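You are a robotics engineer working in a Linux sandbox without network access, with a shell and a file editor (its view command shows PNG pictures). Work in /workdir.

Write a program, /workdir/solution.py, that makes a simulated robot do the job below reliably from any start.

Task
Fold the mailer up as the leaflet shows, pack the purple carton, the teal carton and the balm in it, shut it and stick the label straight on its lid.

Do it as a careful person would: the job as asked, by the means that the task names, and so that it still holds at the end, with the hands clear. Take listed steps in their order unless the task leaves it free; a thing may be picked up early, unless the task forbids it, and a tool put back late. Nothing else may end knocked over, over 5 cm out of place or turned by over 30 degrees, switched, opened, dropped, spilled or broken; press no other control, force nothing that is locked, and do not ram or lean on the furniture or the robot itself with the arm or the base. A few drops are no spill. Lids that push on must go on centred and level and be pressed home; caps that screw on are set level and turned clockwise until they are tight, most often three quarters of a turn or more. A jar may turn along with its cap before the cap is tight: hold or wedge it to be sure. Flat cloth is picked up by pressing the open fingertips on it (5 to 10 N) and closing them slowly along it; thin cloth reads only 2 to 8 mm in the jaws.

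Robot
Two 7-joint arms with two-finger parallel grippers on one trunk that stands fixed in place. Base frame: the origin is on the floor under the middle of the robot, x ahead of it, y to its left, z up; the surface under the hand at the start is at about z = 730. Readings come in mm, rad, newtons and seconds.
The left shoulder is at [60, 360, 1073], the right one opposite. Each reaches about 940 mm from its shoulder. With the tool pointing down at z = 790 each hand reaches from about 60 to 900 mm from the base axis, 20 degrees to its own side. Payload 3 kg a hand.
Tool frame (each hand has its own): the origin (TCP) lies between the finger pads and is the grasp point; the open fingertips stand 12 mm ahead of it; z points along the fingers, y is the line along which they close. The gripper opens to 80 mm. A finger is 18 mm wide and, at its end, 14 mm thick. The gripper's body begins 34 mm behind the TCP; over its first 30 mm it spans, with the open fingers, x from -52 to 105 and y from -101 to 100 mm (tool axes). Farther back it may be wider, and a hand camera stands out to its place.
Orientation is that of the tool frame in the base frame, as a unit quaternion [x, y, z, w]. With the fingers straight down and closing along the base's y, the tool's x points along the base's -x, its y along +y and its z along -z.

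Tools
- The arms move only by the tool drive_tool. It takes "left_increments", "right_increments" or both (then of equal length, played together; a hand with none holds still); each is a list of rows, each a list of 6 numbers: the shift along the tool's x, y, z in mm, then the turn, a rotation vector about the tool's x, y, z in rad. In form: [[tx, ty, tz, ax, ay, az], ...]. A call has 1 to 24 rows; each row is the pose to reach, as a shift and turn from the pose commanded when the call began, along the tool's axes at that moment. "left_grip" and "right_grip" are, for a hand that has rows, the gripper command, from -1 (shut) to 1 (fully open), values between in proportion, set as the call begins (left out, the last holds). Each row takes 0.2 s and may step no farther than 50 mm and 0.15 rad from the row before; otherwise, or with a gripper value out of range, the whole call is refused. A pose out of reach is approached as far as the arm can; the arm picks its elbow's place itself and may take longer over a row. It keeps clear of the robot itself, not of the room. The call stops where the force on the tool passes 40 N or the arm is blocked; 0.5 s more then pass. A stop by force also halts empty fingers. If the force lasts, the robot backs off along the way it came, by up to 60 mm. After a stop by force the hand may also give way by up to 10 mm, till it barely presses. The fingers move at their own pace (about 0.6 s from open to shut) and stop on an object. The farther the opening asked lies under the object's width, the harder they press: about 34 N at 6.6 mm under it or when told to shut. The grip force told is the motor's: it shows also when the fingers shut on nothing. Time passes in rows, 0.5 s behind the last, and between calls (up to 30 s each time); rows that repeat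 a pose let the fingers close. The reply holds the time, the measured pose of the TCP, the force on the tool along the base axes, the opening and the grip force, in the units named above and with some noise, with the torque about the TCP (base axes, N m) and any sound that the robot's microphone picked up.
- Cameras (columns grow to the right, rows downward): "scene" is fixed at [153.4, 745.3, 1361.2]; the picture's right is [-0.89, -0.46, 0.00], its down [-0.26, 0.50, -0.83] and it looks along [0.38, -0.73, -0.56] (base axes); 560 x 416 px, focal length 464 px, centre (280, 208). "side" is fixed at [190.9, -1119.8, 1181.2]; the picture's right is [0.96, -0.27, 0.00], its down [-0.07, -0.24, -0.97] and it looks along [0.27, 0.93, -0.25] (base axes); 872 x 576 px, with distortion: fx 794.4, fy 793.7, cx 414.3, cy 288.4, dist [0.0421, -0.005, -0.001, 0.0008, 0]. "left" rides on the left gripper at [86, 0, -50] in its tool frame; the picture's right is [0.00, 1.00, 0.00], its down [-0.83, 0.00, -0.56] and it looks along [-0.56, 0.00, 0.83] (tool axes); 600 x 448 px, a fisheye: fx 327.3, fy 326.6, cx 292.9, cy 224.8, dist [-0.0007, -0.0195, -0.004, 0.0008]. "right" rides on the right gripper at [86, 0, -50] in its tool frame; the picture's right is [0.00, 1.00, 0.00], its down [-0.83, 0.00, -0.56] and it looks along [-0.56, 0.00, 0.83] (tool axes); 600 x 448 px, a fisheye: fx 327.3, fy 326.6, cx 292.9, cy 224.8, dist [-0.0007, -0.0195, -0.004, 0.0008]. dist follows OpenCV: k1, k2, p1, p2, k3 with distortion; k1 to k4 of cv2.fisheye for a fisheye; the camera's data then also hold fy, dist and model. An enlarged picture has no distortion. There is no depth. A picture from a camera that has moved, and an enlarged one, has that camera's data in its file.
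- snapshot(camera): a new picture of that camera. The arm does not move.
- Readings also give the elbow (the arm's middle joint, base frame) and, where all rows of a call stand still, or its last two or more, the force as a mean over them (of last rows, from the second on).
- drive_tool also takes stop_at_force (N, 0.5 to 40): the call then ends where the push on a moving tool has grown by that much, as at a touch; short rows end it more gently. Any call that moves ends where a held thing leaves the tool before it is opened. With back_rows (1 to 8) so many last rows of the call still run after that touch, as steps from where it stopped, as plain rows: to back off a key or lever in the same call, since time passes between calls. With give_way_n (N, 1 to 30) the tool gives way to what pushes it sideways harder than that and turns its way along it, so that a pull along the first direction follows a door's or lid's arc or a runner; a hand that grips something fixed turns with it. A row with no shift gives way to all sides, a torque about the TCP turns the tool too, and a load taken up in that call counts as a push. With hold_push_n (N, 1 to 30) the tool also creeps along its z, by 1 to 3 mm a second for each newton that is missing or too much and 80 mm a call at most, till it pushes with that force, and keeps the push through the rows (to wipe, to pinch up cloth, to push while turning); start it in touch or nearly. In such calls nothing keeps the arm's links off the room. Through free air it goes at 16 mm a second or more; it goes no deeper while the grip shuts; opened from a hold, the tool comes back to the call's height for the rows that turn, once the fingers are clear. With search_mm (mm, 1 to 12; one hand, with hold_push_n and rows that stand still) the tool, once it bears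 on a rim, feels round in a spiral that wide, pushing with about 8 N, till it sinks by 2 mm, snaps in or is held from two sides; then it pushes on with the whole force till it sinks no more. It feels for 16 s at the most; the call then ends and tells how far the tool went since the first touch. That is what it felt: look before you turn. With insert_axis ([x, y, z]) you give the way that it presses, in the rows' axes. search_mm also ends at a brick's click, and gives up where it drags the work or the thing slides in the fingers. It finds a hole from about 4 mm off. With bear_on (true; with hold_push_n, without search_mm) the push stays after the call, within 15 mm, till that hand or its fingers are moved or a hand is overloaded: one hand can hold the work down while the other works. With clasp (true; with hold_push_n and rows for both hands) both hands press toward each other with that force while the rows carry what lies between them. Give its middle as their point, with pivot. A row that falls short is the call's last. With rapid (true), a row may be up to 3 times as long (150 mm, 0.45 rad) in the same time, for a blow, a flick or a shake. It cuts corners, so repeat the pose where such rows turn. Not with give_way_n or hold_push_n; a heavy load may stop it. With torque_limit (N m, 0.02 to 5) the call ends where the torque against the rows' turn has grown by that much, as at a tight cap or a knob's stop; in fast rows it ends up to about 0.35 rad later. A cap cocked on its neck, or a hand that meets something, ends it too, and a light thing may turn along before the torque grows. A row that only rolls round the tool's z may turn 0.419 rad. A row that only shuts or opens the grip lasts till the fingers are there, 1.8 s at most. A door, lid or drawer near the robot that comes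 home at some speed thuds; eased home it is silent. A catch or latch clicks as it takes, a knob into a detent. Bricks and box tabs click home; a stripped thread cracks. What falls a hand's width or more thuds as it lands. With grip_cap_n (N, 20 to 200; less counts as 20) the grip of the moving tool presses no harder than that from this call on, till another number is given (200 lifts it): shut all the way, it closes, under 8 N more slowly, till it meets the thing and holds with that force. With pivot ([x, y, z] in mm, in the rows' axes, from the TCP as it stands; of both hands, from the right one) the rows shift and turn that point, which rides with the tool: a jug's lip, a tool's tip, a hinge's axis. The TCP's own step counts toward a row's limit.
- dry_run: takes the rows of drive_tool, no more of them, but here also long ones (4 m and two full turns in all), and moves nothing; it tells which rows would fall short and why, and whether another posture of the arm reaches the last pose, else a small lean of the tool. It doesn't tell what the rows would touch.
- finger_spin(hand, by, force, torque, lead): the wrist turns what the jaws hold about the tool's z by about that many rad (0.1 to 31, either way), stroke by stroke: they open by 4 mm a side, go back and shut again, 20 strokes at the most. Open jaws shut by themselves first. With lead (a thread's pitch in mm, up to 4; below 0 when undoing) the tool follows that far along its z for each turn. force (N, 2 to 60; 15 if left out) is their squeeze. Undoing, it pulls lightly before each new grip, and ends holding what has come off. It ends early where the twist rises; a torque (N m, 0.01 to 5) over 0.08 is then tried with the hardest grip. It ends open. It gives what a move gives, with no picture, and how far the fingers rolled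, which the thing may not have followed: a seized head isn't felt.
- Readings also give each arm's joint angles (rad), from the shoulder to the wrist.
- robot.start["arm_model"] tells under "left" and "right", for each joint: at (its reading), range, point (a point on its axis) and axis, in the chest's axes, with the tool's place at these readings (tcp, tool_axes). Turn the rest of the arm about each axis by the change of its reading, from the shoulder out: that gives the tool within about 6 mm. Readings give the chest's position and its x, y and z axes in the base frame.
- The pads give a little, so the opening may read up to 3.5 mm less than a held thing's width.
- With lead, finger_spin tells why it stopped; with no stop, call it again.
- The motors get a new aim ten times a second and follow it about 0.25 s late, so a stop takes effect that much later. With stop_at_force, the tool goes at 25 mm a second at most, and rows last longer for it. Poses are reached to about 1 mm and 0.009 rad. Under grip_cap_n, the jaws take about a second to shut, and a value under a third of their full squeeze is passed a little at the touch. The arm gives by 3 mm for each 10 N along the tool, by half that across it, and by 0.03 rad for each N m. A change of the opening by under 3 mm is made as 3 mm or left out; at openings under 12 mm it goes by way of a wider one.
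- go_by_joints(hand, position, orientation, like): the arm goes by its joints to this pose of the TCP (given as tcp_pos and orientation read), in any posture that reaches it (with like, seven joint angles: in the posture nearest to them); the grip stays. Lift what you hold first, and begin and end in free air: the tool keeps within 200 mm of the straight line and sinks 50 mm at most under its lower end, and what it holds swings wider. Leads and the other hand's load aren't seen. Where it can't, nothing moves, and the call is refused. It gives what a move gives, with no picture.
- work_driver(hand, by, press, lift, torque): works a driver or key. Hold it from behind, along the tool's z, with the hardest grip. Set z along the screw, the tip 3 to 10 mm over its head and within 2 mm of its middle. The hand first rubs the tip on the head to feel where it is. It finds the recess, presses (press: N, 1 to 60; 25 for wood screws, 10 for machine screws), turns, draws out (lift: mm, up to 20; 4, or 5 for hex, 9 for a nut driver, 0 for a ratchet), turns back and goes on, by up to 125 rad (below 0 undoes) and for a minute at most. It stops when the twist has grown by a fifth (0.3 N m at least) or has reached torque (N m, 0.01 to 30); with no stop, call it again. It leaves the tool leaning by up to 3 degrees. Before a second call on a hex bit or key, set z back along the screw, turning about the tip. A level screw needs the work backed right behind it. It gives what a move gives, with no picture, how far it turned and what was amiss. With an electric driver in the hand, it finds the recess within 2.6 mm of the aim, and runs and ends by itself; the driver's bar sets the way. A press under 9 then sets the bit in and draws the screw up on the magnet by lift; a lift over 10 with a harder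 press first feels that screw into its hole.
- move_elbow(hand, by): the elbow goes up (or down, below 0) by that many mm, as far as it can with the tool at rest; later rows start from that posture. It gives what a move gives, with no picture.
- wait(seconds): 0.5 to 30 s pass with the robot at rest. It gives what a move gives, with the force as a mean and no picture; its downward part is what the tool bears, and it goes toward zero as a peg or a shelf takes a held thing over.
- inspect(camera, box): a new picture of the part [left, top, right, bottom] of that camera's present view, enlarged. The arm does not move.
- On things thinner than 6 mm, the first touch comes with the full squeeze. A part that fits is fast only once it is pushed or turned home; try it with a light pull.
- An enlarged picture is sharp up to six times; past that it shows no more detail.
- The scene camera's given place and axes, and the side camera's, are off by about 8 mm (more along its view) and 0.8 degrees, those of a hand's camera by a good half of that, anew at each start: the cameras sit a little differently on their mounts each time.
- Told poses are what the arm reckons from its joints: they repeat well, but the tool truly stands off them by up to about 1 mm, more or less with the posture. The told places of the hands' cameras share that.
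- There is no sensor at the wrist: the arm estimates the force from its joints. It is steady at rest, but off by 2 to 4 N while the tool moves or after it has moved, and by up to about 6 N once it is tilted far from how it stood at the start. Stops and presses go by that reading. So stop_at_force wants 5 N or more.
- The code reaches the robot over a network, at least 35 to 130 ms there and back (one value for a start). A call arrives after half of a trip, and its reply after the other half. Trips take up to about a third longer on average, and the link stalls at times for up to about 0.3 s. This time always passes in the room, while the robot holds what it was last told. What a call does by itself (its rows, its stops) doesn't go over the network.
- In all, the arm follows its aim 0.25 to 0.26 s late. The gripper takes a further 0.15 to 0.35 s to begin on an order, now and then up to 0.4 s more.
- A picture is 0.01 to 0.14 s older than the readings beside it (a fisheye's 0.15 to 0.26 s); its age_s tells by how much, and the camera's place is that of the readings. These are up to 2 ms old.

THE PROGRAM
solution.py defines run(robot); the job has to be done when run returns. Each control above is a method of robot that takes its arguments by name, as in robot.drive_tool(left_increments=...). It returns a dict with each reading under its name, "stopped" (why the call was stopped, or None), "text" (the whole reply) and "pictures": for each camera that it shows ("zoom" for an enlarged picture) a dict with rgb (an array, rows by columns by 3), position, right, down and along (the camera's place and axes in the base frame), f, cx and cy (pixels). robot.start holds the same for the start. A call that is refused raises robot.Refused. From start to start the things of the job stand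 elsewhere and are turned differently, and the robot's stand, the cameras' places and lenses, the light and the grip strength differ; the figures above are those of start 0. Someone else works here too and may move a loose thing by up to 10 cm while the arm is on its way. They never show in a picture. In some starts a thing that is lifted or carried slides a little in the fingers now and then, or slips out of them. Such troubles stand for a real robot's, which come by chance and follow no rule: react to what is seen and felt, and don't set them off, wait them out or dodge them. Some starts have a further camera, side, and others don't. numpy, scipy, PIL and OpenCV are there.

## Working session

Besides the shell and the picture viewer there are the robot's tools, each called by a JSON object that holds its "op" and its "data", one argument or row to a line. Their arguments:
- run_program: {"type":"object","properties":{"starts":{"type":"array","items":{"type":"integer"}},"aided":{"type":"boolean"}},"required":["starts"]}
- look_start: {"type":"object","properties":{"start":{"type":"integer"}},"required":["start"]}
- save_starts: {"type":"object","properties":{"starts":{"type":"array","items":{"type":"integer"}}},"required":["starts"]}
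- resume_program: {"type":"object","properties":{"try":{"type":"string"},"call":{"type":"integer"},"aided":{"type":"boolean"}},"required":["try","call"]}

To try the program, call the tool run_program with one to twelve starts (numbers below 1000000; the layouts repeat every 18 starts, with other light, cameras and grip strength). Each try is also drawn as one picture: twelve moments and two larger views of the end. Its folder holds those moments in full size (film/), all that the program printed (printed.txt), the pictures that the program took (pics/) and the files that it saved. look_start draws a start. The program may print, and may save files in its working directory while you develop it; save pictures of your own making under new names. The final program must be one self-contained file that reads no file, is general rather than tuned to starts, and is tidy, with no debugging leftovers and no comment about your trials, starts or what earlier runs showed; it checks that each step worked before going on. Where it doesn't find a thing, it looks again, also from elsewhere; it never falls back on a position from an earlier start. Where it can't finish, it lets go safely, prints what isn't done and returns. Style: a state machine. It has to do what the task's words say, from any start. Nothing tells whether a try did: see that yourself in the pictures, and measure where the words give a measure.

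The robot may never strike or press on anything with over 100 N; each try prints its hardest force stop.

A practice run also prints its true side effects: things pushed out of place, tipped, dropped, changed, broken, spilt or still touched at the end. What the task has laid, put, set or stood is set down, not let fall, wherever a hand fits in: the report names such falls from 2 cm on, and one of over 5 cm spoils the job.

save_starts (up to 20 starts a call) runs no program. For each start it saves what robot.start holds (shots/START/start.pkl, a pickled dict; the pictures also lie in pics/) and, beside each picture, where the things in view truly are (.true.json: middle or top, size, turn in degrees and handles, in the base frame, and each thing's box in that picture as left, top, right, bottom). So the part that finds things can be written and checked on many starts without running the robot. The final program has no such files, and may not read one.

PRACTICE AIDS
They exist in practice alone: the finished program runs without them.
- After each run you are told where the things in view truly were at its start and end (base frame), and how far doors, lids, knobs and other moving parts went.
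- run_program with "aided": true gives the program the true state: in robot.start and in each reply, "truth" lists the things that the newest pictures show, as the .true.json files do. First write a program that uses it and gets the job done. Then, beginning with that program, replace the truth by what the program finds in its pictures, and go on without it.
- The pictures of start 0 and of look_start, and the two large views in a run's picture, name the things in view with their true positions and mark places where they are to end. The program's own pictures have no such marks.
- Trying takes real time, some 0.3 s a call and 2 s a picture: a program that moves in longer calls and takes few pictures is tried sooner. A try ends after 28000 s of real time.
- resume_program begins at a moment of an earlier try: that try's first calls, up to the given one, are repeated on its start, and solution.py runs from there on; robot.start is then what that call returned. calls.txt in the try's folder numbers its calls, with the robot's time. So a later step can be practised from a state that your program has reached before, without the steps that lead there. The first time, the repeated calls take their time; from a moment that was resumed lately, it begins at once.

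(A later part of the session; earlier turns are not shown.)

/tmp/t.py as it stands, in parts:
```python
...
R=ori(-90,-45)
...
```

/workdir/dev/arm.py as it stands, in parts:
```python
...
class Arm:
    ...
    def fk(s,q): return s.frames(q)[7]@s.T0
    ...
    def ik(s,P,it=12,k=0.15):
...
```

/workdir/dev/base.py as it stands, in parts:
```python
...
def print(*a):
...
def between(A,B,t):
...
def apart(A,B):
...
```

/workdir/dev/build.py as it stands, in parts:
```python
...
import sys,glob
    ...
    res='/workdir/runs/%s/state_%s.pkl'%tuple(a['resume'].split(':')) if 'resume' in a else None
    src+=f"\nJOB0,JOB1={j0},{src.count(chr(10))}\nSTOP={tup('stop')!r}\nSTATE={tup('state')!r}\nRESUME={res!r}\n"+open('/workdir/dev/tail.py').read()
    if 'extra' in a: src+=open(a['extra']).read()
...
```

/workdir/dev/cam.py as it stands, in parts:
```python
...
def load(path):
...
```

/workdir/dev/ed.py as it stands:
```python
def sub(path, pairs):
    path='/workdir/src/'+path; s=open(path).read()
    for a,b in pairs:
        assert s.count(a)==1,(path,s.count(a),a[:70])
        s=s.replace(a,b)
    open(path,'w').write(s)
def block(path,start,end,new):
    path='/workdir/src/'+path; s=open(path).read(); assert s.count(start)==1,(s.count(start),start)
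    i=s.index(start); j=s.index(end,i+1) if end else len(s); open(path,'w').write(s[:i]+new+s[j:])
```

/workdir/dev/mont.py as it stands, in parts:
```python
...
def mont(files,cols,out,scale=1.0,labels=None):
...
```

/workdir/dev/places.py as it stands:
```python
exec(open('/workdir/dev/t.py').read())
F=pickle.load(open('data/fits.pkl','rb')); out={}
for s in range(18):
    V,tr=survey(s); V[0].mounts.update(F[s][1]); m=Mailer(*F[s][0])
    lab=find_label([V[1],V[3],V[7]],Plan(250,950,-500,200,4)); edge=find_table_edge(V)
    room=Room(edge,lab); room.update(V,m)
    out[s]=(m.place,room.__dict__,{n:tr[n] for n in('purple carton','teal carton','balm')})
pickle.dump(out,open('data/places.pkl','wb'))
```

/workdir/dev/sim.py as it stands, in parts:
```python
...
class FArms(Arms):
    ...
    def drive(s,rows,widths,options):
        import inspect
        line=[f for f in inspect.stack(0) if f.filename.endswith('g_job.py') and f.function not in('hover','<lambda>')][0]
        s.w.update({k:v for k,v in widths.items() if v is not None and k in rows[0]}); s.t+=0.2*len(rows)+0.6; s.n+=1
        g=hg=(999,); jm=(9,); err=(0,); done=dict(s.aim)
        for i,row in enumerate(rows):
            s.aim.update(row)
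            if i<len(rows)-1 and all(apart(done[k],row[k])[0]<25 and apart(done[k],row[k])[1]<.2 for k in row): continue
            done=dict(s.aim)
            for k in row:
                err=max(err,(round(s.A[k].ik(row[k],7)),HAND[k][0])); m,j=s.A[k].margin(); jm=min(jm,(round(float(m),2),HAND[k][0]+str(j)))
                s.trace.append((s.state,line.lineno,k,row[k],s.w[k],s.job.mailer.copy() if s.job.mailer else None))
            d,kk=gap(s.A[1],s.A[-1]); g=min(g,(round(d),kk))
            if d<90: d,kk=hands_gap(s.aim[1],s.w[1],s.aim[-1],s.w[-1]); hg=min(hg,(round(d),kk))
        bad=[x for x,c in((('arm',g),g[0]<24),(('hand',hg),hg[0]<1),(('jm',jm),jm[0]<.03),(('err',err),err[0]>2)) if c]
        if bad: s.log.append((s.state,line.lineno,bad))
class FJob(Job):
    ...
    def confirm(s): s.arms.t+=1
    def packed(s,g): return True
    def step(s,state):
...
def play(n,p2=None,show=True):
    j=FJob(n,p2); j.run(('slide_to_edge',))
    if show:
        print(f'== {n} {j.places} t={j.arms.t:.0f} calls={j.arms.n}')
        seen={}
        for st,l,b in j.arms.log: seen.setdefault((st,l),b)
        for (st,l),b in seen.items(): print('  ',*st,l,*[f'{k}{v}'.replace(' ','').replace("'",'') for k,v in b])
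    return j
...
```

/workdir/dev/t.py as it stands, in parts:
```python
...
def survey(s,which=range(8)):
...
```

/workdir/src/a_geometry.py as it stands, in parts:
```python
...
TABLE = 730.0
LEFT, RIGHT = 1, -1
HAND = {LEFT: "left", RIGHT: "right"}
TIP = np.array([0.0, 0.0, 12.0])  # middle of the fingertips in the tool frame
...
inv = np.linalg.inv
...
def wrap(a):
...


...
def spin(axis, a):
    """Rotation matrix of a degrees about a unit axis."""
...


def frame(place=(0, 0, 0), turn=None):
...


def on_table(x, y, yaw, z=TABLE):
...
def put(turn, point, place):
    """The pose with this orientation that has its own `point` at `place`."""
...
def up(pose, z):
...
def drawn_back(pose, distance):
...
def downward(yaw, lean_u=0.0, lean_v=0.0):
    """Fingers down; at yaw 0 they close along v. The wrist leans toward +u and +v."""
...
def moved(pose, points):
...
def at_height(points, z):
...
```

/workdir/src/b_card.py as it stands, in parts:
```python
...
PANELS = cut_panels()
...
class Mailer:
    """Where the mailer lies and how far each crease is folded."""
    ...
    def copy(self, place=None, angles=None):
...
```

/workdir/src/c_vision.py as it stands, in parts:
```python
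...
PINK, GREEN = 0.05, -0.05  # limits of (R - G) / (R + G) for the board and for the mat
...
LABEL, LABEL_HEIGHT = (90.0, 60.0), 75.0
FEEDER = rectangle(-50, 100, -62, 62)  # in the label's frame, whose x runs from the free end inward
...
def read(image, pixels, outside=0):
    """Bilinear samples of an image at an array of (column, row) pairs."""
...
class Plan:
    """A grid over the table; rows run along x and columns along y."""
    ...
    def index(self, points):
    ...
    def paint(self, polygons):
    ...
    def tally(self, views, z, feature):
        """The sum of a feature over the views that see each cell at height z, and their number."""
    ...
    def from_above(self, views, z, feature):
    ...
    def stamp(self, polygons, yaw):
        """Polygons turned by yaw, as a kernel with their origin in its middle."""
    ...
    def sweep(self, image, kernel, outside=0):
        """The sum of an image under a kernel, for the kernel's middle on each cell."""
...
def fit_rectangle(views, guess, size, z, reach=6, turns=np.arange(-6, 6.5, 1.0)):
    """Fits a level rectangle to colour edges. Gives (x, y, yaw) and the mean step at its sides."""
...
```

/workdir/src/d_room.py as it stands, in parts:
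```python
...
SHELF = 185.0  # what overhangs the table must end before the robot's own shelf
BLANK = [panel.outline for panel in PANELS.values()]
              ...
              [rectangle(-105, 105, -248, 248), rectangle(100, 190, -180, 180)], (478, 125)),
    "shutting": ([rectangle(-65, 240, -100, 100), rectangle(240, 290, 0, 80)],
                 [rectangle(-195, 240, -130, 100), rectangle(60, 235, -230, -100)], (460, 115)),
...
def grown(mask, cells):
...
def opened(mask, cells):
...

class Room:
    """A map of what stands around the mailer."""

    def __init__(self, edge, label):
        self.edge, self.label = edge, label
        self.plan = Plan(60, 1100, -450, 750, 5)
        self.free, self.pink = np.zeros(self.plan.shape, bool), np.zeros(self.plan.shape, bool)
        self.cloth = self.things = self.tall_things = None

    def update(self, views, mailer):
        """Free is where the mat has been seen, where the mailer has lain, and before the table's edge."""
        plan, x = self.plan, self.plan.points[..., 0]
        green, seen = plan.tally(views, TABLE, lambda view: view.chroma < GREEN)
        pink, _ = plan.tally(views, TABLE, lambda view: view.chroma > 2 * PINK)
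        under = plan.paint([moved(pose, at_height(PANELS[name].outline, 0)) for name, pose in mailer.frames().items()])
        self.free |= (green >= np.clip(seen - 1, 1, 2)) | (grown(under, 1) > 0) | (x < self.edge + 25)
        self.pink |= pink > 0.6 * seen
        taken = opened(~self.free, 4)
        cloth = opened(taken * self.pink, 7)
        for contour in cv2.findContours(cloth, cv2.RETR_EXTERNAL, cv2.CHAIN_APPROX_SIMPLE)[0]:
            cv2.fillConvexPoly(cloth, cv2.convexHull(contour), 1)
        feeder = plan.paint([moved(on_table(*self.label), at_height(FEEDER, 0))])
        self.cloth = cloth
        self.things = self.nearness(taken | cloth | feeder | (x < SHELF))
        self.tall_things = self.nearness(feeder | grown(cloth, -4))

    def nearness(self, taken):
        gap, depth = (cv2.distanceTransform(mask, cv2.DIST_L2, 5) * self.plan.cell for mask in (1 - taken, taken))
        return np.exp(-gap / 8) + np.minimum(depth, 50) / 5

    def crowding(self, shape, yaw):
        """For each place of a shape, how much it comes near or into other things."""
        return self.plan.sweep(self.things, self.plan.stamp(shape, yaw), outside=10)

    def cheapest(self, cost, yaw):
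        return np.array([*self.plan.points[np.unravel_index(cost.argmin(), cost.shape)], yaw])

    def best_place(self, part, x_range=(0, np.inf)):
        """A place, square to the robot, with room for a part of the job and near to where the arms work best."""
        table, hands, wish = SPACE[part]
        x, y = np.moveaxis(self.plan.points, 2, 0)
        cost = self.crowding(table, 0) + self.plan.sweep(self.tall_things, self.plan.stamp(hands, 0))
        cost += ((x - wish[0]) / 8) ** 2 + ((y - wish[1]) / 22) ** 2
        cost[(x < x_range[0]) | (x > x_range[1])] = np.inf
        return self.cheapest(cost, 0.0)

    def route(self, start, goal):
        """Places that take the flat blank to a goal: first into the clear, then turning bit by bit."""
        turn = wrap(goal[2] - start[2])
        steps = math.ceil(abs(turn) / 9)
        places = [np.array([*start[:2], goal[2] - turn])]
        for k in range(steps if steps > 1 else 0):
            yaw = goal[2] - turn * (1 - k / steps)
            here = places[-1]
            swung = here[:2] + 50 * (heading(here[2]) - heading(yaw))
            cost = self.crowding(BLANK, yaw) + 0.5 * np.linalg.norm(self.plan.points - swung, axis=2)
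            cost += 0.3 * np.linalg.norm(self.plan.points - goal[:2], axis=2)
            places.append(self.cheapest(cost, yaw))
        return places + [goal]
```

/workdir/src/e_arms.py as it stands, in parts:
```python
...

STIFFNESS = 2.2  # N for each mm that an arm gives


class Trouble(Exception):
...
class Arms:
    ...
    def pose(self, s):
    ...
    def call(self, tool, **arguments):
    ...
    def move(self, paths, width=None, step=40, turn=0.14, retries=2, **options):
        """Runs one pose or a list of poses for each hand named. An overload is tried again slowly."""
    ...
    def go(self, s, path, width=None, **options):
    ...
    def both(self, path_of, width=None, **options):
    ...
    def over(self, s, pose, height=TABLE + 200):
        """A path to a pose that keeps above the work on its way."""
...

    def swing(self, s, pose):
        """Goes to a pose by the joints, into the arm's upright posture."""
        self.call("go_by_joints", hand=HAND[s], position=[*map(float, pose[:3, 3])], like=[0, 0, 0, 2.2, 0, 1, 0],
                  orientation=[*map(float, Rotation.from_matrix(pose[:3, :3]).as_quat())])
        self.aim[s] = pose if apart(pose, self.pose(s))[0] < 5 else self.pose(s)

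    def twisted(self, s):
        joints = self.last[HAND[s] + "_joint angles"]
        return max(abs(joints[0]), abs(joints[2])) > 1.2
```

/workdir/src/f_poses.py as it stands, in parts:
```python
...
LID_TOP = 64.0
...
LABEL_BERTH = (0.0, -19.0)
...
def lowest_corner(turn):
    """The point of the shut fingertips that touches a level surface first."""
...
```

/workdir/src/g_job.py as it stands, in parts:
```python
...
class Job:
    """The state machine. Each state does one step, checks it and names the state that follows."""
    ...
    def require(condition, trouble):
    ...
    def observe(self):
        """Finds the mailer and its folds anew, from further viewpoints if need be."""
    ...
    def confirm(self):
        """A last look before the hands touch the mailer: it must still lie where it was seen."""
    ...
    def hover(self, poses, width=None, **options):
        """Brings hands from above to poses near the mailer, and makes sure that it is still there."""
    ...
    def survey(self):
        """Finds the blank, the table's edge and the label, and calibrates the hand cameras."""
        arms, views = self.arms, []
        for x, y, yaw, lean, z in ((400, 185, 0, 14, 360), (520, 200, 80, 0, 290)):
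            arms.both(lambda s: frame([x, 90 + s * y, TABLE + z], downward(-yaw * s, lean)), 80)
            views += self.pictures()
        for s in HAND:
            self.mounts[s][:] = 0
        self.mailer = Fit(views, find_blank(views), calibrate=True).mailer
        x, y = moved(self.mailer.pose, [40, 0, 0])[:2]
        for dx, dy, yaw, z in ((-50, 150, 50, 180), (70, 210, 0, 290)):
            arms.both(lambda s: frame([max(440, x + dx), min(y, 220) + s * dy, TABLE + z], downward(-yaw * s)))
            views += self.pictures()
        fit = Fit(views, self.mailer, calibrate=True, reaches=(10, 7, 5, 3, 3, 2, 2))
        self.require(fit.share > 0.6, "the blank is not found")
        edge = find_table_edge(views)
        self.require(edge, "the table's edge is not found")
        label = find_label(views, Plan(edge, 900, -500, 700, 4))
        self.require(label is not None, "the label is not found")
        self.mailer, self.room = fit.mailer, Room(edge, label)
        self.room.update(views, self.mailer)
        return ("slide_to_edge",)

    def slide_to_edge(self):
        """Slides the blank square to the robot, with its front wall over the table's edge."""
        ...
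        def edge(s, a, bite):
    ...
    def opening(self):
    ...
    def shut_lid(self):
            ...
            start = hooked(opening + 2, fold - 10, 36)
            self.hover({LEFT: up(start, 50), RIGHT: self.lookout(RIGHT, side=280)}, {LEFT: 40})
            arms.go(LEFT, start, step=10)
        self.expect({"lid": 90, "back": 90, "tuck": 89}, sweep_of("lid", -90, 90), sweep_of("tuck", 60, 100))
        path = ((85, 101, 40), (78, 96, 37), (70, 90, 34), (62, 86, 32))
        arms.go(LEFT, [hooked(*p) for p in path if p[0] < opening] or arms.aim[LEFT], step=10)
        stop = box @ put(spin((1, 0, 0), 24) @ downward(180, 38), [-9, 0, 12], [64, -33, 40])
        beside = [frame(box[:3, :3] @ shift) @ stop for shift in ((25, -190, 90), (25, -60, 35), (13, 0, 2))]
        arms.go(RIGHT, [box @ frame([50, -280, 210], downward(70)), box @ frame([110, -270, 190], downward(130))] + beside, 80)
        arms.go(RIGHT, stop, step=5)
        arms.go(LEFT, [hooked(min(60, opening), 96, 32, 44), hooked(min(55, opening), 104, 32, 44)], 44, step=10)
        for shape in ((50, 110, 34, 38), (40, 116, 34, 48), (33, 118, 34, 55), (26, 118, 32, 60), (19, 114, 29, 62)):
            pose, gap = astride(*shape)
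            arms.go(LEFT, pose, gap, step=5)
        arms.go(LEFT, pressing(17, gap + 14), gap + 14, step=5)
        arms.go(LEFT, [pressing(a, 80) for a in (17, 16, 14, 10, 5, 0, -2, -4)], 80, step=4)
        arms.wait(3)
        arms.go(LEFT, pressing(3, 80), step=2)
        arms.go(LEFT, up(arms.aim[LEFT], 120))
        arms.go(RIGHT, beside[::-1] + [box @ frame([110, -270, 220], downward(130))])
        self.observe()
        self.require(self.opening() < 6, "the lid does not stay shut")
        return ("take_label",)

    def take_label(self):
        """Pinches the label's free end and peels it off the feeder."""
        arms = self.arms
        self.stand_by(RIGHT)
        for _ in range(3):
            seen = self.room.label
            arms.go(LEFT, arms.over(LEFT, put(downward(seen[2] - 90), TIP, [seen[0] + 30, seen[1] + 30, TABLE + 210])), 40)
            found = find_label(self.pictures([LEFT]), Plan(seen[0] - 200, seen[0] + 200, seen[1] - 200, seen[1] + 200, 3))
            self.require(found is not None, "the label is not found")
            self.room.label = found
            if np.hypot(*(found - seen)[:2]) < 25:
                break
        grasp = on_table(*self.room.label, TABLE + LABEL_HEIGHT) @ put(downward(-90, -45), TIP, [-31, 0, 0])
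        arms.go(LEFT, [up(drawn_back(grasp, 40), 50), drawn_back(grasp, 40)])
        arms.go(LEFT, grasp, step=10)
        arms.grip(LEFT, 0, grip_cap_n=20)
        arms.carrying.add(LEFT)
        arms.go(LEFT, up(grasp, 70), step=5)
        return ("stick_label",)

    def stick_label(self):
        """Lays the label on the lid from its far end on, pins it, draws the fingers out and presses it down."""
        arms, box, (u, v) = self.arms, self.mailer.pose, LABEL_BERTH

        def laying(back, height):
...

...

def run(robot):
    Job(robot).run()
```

```bash
cd /workdir && python - <<'EOF'
exec(open('dev/ed.py').read())
block('d_room.py','class Room:','    def crowding(','''class Room:
    """A map of what stands around the mailer."""

    def __init__(self, edge, label):
        self.edge, self.label = edge, label
        self.plan = Plan(60, 1100, -450, 750, 5)
        self.mat, self.lain, self.pink = np.zeros((3, *self.plan.shape), bool)
        self.cloth = self.things = self.tall_things = None

    def under(self, mailer):
        frames = mailer.frames()
        return self.plan.paint([moved(frames[name], at_height(panel.outline, 0)) for name, panel in PANELS.items()])

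    def update(self, views, mailer):
        """Free is where the mat has been seen, where the mailer has lain, and before the table's edge."""
        plan, x = self.plan, self.plan.points[..., 0]
        green, seen = plan.tally(views, TABLE, lambda view: view.chroma < GREEN)
        pink, _ = plan.tally(views, TABLE, lambda view: view.chroma > 2 * PINK)
        self.mat |= green >= np.clip(seen - 1, 1, 2)
        self.lain |= grown(self.under(mailer), 1) > 0
        self.pink |= pink > 0.6 * seen
        taken = opened(~self.mat & ~self.lain & (x > self.edge + 25), 4)
        self.cloth = np.zeros(plan.shape, np.uint8)
        for contour in cv2.findContours(opened(taken * self.pink, 5), cv2.RETR_EXTERNAL, cv2.CHAIN_APPROX_SIMPLE)[0]:
            if cv2.contourArea(contour) * plan.cell ** 2 > 100 ** 2:
                cv2.fillConvexPoly(self.cloth, cv2.convexHull(contour), 1)
        feeder = plan.paint([moved(on_table(*self.label), at_height(FEEDER, 0))])
        self.things = self.nearness(taken | self.cloth | feeder | (x < SHELF))
        self.tall_things = self.nearness(feeder | grown(self.cloth, -4))

    def gap(self, mask):
        return cv2.distanceTransform(1 - mask, cv2.DIST_L2, 5) * self.plan.cell

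    def distance(self, point):
        return np.linalg.norm(self.plan.points - point[:2], axis=2)

    def nearness(self, taken):
        return np.exp(-self.gap(taken) / 8) + np.minimum(self.gap(1 - taken), 50) / 5

''')
sub('d_room.py',[('''0.5 * np.linalg.norm(self.plan.points - swung, axis=2)
            cost += 0.3 * np.linalg.norm(self.plan.points - goal[:2], axis=2)
''','''0.5 * self.distance(swung) + 0.3 * self.distance(goal)
'''),
('''    def route(self''','''    def way_out(self, blank):
        """If a cloth reaches the blank: where to hold the cloth, and a place for the blank that is clear of it."""
        gap, yaw = self.gap(self.under(blank)), blank.place[2]
        touching, beside = (self.cloth > 0) & (gap < 20), (self.cloth > 0) & (gap > 45)
        if not touching.any() or not beside.any():
            return None
        hold = self.cheapest(np.where(beside, self.distance(self.plan.points[touching].mean(0)), np.inf), 0)
        covered = self.plan.sweep(self.nearness(grown(touching, 14)), self.plan.stamp(BLANK, yaw))
        return hold, self.cheapest(self.crowding(BLANK, yaw) + 0.3 * covered + 0.2 * self.distance(blank.place), yaw)

    def route(self''')])
EOF
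python dev/places.py
cat > /tmp/tw.py <<'EOF'
exec(open('/workdir/dev/t.py').read())
F=pickle.load(open('data/fits.pkl','rb')); PL=pickle.load(open('data/places.pkl','rb'))
ims=[];L=[]
for s in range(18):
    V,tr=survey(s); V[0].mounts.update(F[s][1]); m=Mailer(*F[s][0])
    R=Room(0,0); R.__dict__.update(PL[s][1])
    w=R.way_out(m); g=R.best_place('front',(R.edge+80,R.edge+110)); print(s,m.place,w,g,R.best_place('lid'),R.best_place('sides'),R.best_place('shutting'))
    if not w: continue
    P=Plan(150,950,-400,750,2.5)
    im=np.dstack([P.from_above(V,TABLE+3,lambda v:v.rgb[...,c]) for c in (2,1,0)]).clip(0,255).astype(np.uint8).copy()
    for mm,col in((m,(255,255,0)),(m.copy(w[1]),(255,255,255)),(m.copy(g),(0,128,255))):
      for c in cv2.findContours(P.paint([moved(mm.pose,at_height(p,0)) for p in BLANK]),cv2.RETR_EXTERNAL,cv2.CHAIN_APPROX_SIMPLE)[0]: cv2.polylines(im,[c],True,col,1)
    cv2.circle(im,tuple(int(a) for a in P.index(w[0])[::-1]),4,(0,0,255),-1)
    for c in cv2.findContours(R.cloth,cv2.RETR_EXTERNAL,cv2.CHAIN_APPROX_SIMPLE)[0]:
        pts=R.plan.points[c[:,0,1],c[:,0,0]]
        cv2.polylines(im,[np.round(P.index(pts)[:,::-1]).astype(np.int32)],True,(0,255,255),1)
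    ims.append(np.ascontiguousarray(im[::-1,::-1])); L.append(s)
mont(ims,4,'v/a.png',1,L)
EOF
python /tmp/tw.py
```

```text
0 [528.6 146.5 -16.4] None [455. 155.   0.] [475. 145.   0.] [470. 165.   0.] [460. 125.   0.]
1 [431.7  87.2 -11.7] (array([490, 355,   0]), array([340. ,  20. , -11.7])) [355.  90.   0.] [455.  65.   0.] [475.  60.   0.] [455. 115.   0.]
2 [455.1 146.5  -5.7] None [455. 150.   0.] [470. 140.   0.] [475. 160.   0.] [465. 135.   0.]
3 [535.5  89.5  -5.6] (array([605, 360,   0]), array([445. ,  25. ,  -5.6])) [450. 115.   0.] [470.  45.   0.] [475.  80.   0.] [460. 115.   0.]
4 [450.5 219.7 107.3] (array([495, 520,   0]), array([430. , 105. , 107.3])) [355. 185.   0.] [460. 170.   0.] [480. 200.   0.] [460. 140.   0.]
5 [438.3 158.3  22.1] (array([520, 390,   0]), array([390. ,  65. ,  22.1])) [355. 130.   0.] [455.  95.   0.] [470. 100.   0.] [460. 115.   0.]
6 [422.6 129.9  -4.8] None [350. 145.   0.] [435. 125.   0.] [465. 145.   0.] [440. 105.   0.]
7 [430.  127.6 -14.4] None [405. 165.   0.] [470. 155.   0.] [465. 165.   0.] [460. 130.   0.]
8 [404.7 191.7  10.7] None [405. 160.   0.] [450. 145.   0.] [470. 160.   0.] [455. 110.   0.]
9 [471.3 236.6  36.6] (array([525, 510,   0]), array([385. , 140. ,  36.6])) [355. 200.   0.] [465. 190.   0.] [475. 205.   0.] [460. 140.   0.]
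10 [491.  288.8 -11.1] (array([540, 560,   0]), array([360. , 230. , -11.1])) [405. 235.   0.] [470. 225.   0.] [480. 250.   0.] [460. 180.   0.]
11 [455.  212.8  -7.8] (array([505, 485,   0]), array([385. , 120. ,  -7.8])) [355. 135.   0.] [450. 130.   0.] [475. 145.   0.] [455. 115.   0.]
12 [493.8 188.3  23.8] None [455. 175.   0.] [470. 170.   0.] [480. 195.   0.] [460. 140.   0.]
13 [452.8 230.3 -16.3] (array([525, 495,   0]), array([355. , 175. , -16.3])) [405. 170.   0.] [465. 180.   0.] [475. 185.   0.] [460. 150.   0.]
14 [461.4 296.8  38.1] (array([590, 570,   0]), array([450. , 195. ,  38.1])) [355. 255.   0.] [465. 235.   0.] [480. 260.   0.] [460. 170.   0.]
15 [533.5 110.4  15.9] None [455. 125.   0.] [470.  90.   0.] [475. 105.   0.] [460. 115.   0.]
16 [540.3  50.8  14.1] None [480. 130.   0.] [470.  80.   0.] [475. 120.   0.] [460. 115.   0.]
17 [495.3 204.3 -27.3] (array([555, 480,   0]), array([360. , 170. , -27.3])) [405. 185.   0.] [470. 180.   0.] [475. 195.   0.] [460. 125.   0.]
```

View /workdir/v/a.png

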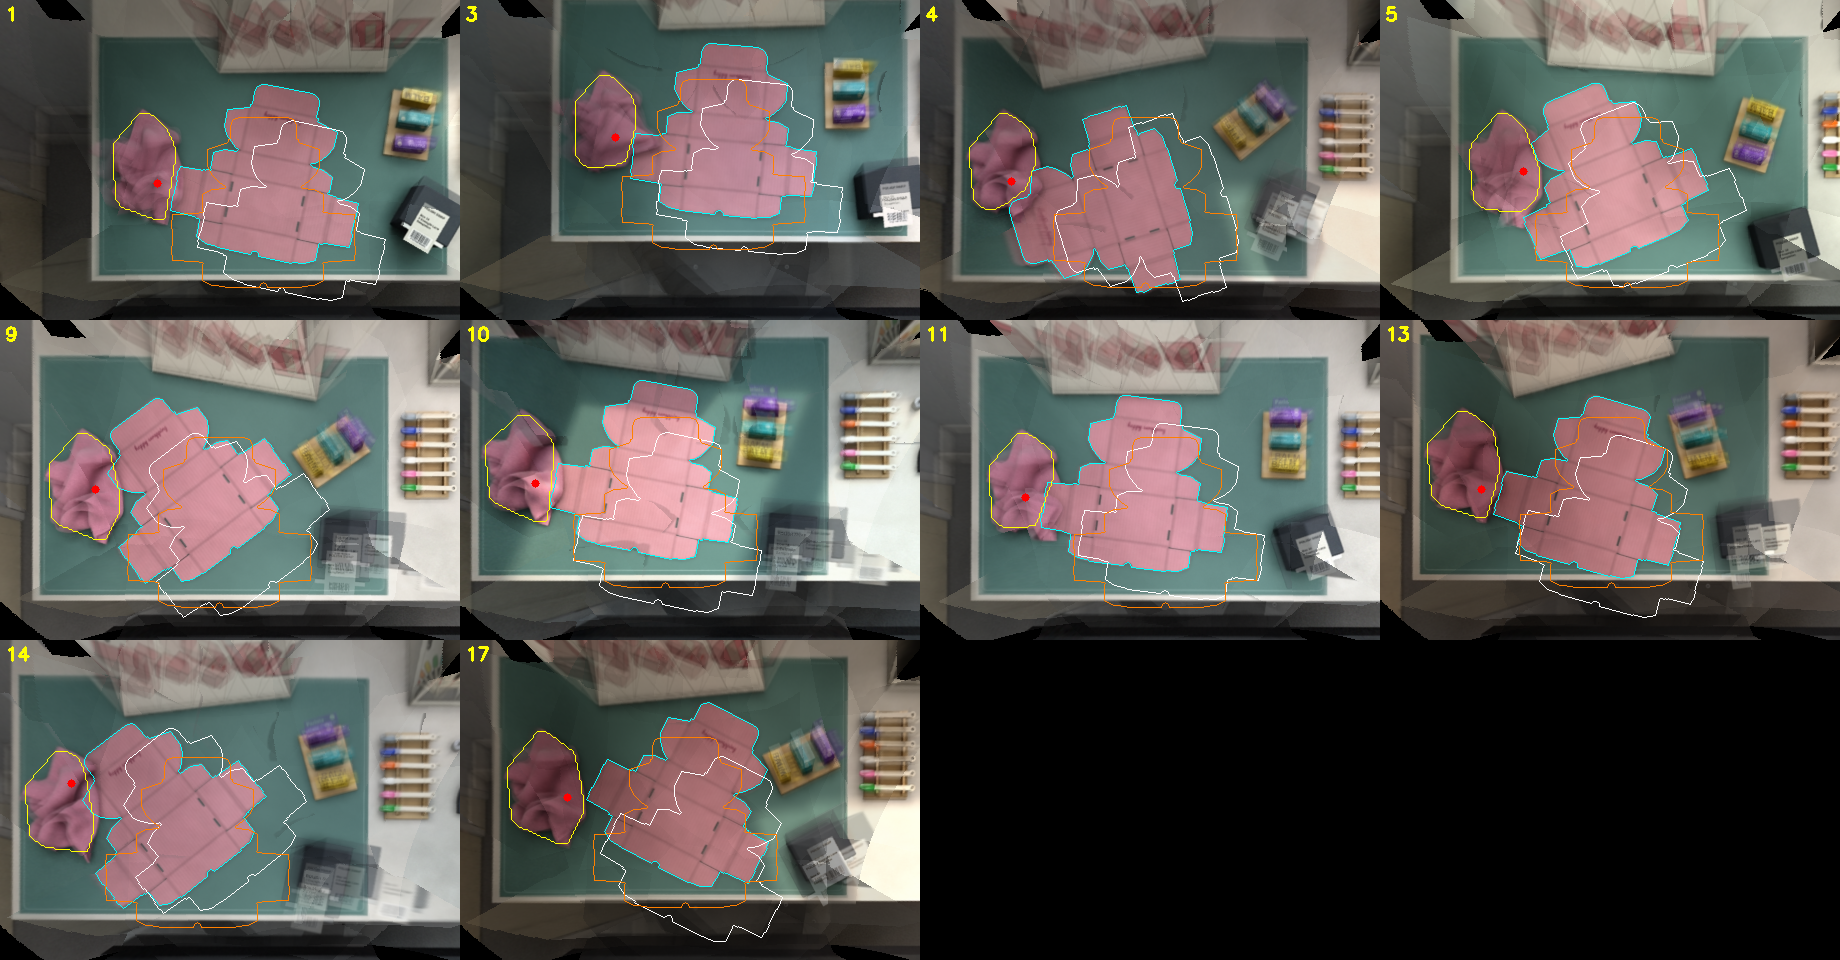

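```bash
cd /workdir && cat > /tmp/q.py <<'EOF'
exec(open('/workdir/dev/t.py').read())
from arm import Arm
np.set_printoptions(precision=2)
for c in((460,125),(407,115),(460,180)):
    box=on_table(*c,0); A=Arm('right')
    stop = box @ put(spin((1, 0, 0), 24) @ downward(180, 38), [-9, 0, 12], [64, -33, 40])
    beside = [frame(box[:3, :3] @ shift) @ stop for shift in ((25, -190, 90), (25, -60, 35), (13, 0, 2))]
    hold=box @ put(downward(0, -20), TIP, [-38, -94.7, 40])
    P=[hold,frame((0,-170,110))@drawn_back(hold,42),box @ frame([50, -280, 210], downward(70)), box @ frame([110, -270, 190], downward(130))] + beside
    for p in P:
        X=A.fk(A.q)
        for t in np.linspace(0,1,8)[1:]: e=A.ik(between(X,p,t),8)
        print(c,A.q,round(e,1),A.frames(A.q)[5][:3,:3]@A.p[4]+A.frames(A.q)[5][:3,3])
EOF
python /tmp/q.py; grep -n "go_by_joints" runs/079_start3/calls.txt | cut -c1-200; awk '$1>=452 && $1<=466' runs/079_start3/moves.txt | cut -c1-200
```

```text
(460, 125) [ 0.69  0.49  0.09  2.28 -1.19  0.3   1.9 ] 0.0 [373.79 -52.99 985.47]
(460, 125) [ 0.27 -0.25  0.3   2.85 -0.47  0.26  1.01] 0.0 [ 288.39 -213.98 1109.08]
(460, 125) [ 0.22  0.04  0.2   2.4  -0.01  0.71 -0.79] 0.0 [ 430.23 -192.17 1146.97]
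(460, 125) [ 0.2   0.23  0.2   2.2  -0.07  0.72 -1.82] 0.0 [ 490.63 -182.95 1126.97]
(460, 125) [ 0.07  0.67  0.28  1.7   0.37  1.36 -3.13] 0.0 [ 621.58 -188.71 1061.71]
(460, 125) [ 0.23  0.93  0.34  1.44  0.36  1.28 -2.97] 0.0 [ 622.58  -71.24 1000.28]
(460, 125) [ 0.32  1.07  0.37  1.3   0.34  1.25 -2.9 ] 0.0 [611.57 -16.46 964.11]
(407, 115) [ 0.64  0.43  0.19  2.38 -1.33  0.34  2.08] 2.0 [334.86 -56.27 990.59]
(407, 115) [ 0.38 -0.41  0.29  3.   -0.36  0.28  1.  ] 0.0 [ 234.83 -223.61 1108.88]
(407, 115) [ 0.27 -0.1   0.19  2.57  0.03  0.67 -0.79] 0.0 [ 377.14 -201.96 1146.97]
(407, 115) [ 0.21  0.1   0.21  2.39 -0.03  0.66 -1.82] 0.0 [ 437.6  -192.9  1126.97]
(407, 115) [ 0.07  0.53  0.27  1.94  0.42  1.27 -3.18] 0.0 [ 568.64 -194.43 1063.56]
(407, 115) [ 0.22  0.79  0.36  1.71  0.42  1.16 -3.02] 0.0 [ 569.1   -77.65 1002.28]
(407, 115) [ 0.29  0.92  0.39  1.59  0.39  1.1  -2.94] 0.0 [557.92 -23.24 966.1 ]
(460, 180) [ 0.76  0.56  0.11  2.15 -1.04  0.37  1.82] 0.0 [367.24  -0.05 983.09]
(460, 180) [ 0.32 -0.15  0.35  2.73 -0.55  0.32  1.18] 0.0 [ 301.17 -166.05 1113.74]
(460, 180) [ 0.27  0.11  0.26  2.31 -0.04  0.73 -0.67] 0.0 [ 435.11 -146.23 1146.97]
(460, 180) [ 0.26  0.29  0.23  2.11 -0.1   0.75 -1.72] 0.0 [ 495.13 -136.21 1126.97]
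(460, 180) [ 0.12  0.73  0.32  1.62  0.37  1.35 -3.05] 0.0 [ 621.88 -140.3  1058.52]
(460, 180) [ 0.3   1.02  0.37  1.28  0.35  1.31 -2.89] 0.0 [623.83 -22.57 996.39]
(460, 180) [ 0.4   1.19  0.39  1.07  0.32  1.31 -2.81] 0.0 [613.31  32.21 959.8 ]
204:204 341.3 s go_by_joints
290:290 491.2 s go_by_joints
376:376 609.8 s go_by_joints
431:431 707.8 s go_by_joints
461:461 763.9 s go_by_joints
452 749 stick_label 656  R[22 -6 73] F[-2 -2 12] w0.0
453 751 stick_label 658  L[-20 -17 81] F[-1 1 -2] w16.4 q[1.559, 0.394, -0.841, 2.51, -2.218, 0.33, 1.428]
454 754 stick_label 659  L[-52 -17 81] F[-1 -1 -1] w16.4 q[1.627, 0.328, -0.846, 2.597, -2.149, 0.396, 1.384]
455 756 stick_label 660  L[-53 -17 214] F[-1 0 -2] w16.4 q[1.63, -0.403, -0.909, 2.779, -1.737, 0.761, 0.559]
458 758 release 41  R[22 -5 76] F[2 4 6] w29.5
459 760 release 45  R[51 -19 191] F[0 4 0] w30.1
460 761 withdraw 90  L[-52 -17 213] F[-1 0 -2] w16.4 q[1.63, -0.401, -0.909, 2.779, -1.738, 0.761, 0.562]
461 764 withdraw 91  L[38 200 260] F[-2 -3 -2] w16.4
462 767 withdraw 94  L[38 200 260] F[-1 -2 -2] w79.9 R[43 -200 260] F[0 2 0] w79.9
463 768 pictures 72 
466 771 stick_label 647  L[-1 -17 183] F[-2 1 -1] w79.9
```

```bash
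cd /workdir && python - <<'EOF'
exec(open('dev/ed.py').read())
sub('d_room.py',[('(gap < 20)','(gap < 14)'),
('''        return hold, self.cheapest(self.crowding(BLANK, yaw) + 0.3 * covered + 0.2 * self.distance(blank.place), yaw)
''','''        cost = self.crowding(BLANK, yaw) + 0.3 * covered + 0.3 * self.distance(blank.place)
        cost[self.plan.points[..., 0] < self.edge + 100] = np.inf
        return hold, self.cheapest(cost, yaw)
''')])
block('e_arms.py','    def swing(','    def twisted(','''    def swing(self, s, pose):
        """Goes to a pose by the joints, into the arm's upright posture; failing that, it goes there first."""
        goal = {"hand": HAND[s], "position": [*map(float, pose[:3, 3])], "like": UPRIGHT,
                "orientation": [*map(float, Rotation.from_matrix(pose[:3, :3]).as_quat())]}
        try:
            self.call("go_by_joints", **goal)
        except Trouble:
            self.go(s, self.over(s, pose))
            self.call("go_by_joints", **goal)
        self.aim[s] = pose if apart(pose, self.pose(s))[0] < 5 else self.pose(s)

''')
sub('e_arms.py',[('''that an arm gives
''','''that an arm gives
UPRIGHT = [0, 0.2, 0, 2.2, 0, 1, 0]  # joint angles with the elbow up
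''')])
sub('g_job.py',[('''        return ("slide_to_edge",)

    def slide_to_edge(self):''','''        return ("free_blank",)

    def free_blank(self):
        """Where a cloth lies on the blank, one hand holds the cloth while the other draws the blank away."""
        arms, way_out = self.arms, self.room.way_out(self.mailer)
        if way_out:
            spot, goal = way_out
            shift = goal - self.mailer.place
            hold = put(downward(-90), TIP, [*spot[:2], TABLE])
            pull = put(downward(90), TIP, moved(self.mailer.pose, [60, 0, 0]) + 50 * shift / max(1, np.linalg.norm(shift)))
            self.hover({LEFT: up(hold, 110), RIGHT: up(pull, 90)}, {LEFT: 30, RIGHT: 80})
            arms.move({LEFT: up(hold, 50), RIGHT: up(pull, 10)})
            arms.go(LEFT, hold, step=2.5, stop_at_force=7)
            arms.go(RIGHT, up(pull, -1), step=3)
            arms.go(RIGHT, frame(shift) @ up(pull, -1), step=6)
            self.mailer = self.mailer.copy(goal)
            arms.both(lambda s: up(arms.aim[s], 90), step=15)
            self.observe()
            self.room.lain[:] = False
            self.room.update(self.views, self.mailer)
        return ("slide_to_edge",)

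    def slide_to_edge(self):'''),
('''        arms.go(RIGHT, [box @ frame([50, -280, 210], downward(70)), box @ frame([110, -270, 190], downward(130))] + beside, 80)
''','''        away = box @ frame([110, -270, 230], downward(130))
        arms.swing(RIGHT, away)
        arms.go(RIGHT, beside, 80)
'''),
('''beside[::-1] + [box @ frame([110, -270, 220], downward(130))])''','''beside[::-1] + [away])'''),
('''        return ("stick_label",)
''','''        return ("lay_label",)
''')])
block('g_job.py','    def stick_label(','def run(robot)','''    def lay_label(self):
        """Lays the label on the lid from its far end on, pins it and draws the fingers out from under it."""
        arms, box, (u, v) = self.arms, self.mailer.pose, LABEL_BERTH
        if LEFT not in arms.carrying:
            return ("press_label",)

        def laying(back, height):
            return box @ put(downward(-90, -45), TIP, [u + 45 - back, v + 1, LID_TOP - 0.5 + height])

        lean = downward(180, 38, -15)
        pin = box @ put(lean, lowest_corner(lean), [u + 23, v, LID_TOP])
        beside = [frame(box[:3, :3] @ shift) @ pin for shift in ((60, -120, 90), (20, -20, 30))]
        away = box @ put(downward(105), TIP, [120, -210, 215])
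        arms.go(LEFT, arms.over(LEFT, laying(49, 120)))
        arms.go(RIGHT, arms.over(RIGHT, away))
        self.confirm()
        arms.go(LEFT, laying(49, 70))
        arms.go(LEFT, [laying(*p) for p in ((49, 58), (53, 53), (61, 44), (67, 33), (71, 22), (73, 12))], step=5)
        arms.go(RIGHT, beside + [up(pin, 8)], 0)
        arms.go(RIGHT, up(pin, -4), step=3)
        arms.carrying.clear()
        arms.go(LEFT, [laying(73, 12), laying(70, 15), laying(67.5, 17.5)], 16)
        arms.go(LEFT, laying(100, 17.5), step=3)
        arms.go(LEFT, [laying(115, 50), laying(100, 150)], step=20)
        arms.go(RIGHT, [up(pin, 12)] + beside[::-1] + [away])
        self.observe()
        return ("press_label",)

    def stuck_label(self):
        """Where the label lies on the lid, in the mailer's frame."""
        guess = [*moved(self.mailer.pose, [*LABEL_BERTH, 0])[:2], self.mailer.place[2]]
        place, contrast = fit_rectangle(self.views, guess, LABEL, TABLE + LID_TOP, 20, np.arange(-20, 20.5))
        self.label_contrast = contrast
        self.require(contrast > 0.1, "the label is not on the lid")
        return place

    def press_label(self):
        """Presses the label down all along its length."""
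        arms, label = self.arms, on_table(*self.stuck_label())
        spots = [label @ put(downward(180), TIP, [along, 0, LID_TOP - 0.5]) for along in (36, 18, 0, -18, -37)]
        arms.go(RIGHT, arms.over(RIGHT, up(spots[0], 40)), 18)
        for spot in spots:
            arms.go(RIGHT, [up(spot, 20), up(spot, 8)], step=20)
            arms.go(RIGHT, [up(spot, -4)] * 2, step=4)
            arms.go(RIGHT, up(spot, 20))
        return ("check",)

    def check(self):
        """A last look at the lid and the label."""
        self.observe()
        self.require(self.opening() < 6, "the lid has come open")
        self.require(abs(wrap(self.stuck_label()[2] - self.mailer.place[2])) < 5, "the label is askew")
        return None


''')
s=open('dev/tail.py').read()
s=s.replace('''def run(robot):''','''    def stuck_label(s):
        try: p=Job.stuck_label(s); print('   stuck',moved(inv(s.mailer.pose),[*p[:2],0])[:2],'%.1f'%wrap(p[2]-s.mailer.place[2])); return p
        finally: print('   contrast %.2f'%s.label_contrast)
def run(robot):''')
open('dev/tail.py','w').write(s)
EOF
python dev/build.py && python dev/sim.py 4 11 2>&1 | tail -30
```

```text
press_label: the label is not on the lid
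trouble
```

```bash
cd /workdir && sed -i "s/    def packed(s,g): return True/    def packed(s,g): return True\n    def stuck_label(s): return s.mailer.place+(0,-19,0)/; s/j.run(('slide_to_edge',))/j.run(('free_blank',))/" dev/sim.py && python dev/sim.py 4 11 2>&1 | tail -30
```

```text
== 4 [(355, 185), (460, 170), (480, 200), (480, 200), (460, 140)] t=682 calls=298
   roll_side 1 440 arm(22,(5,6))
   roll_side 1 452 arm(22,(5,6))
   roll_side 1 454 arm(22,(5,6))
== 11 [(355, 135), (450, 130), (475, 145), (475, 145), (455, 115)] t=650 calls=283
```

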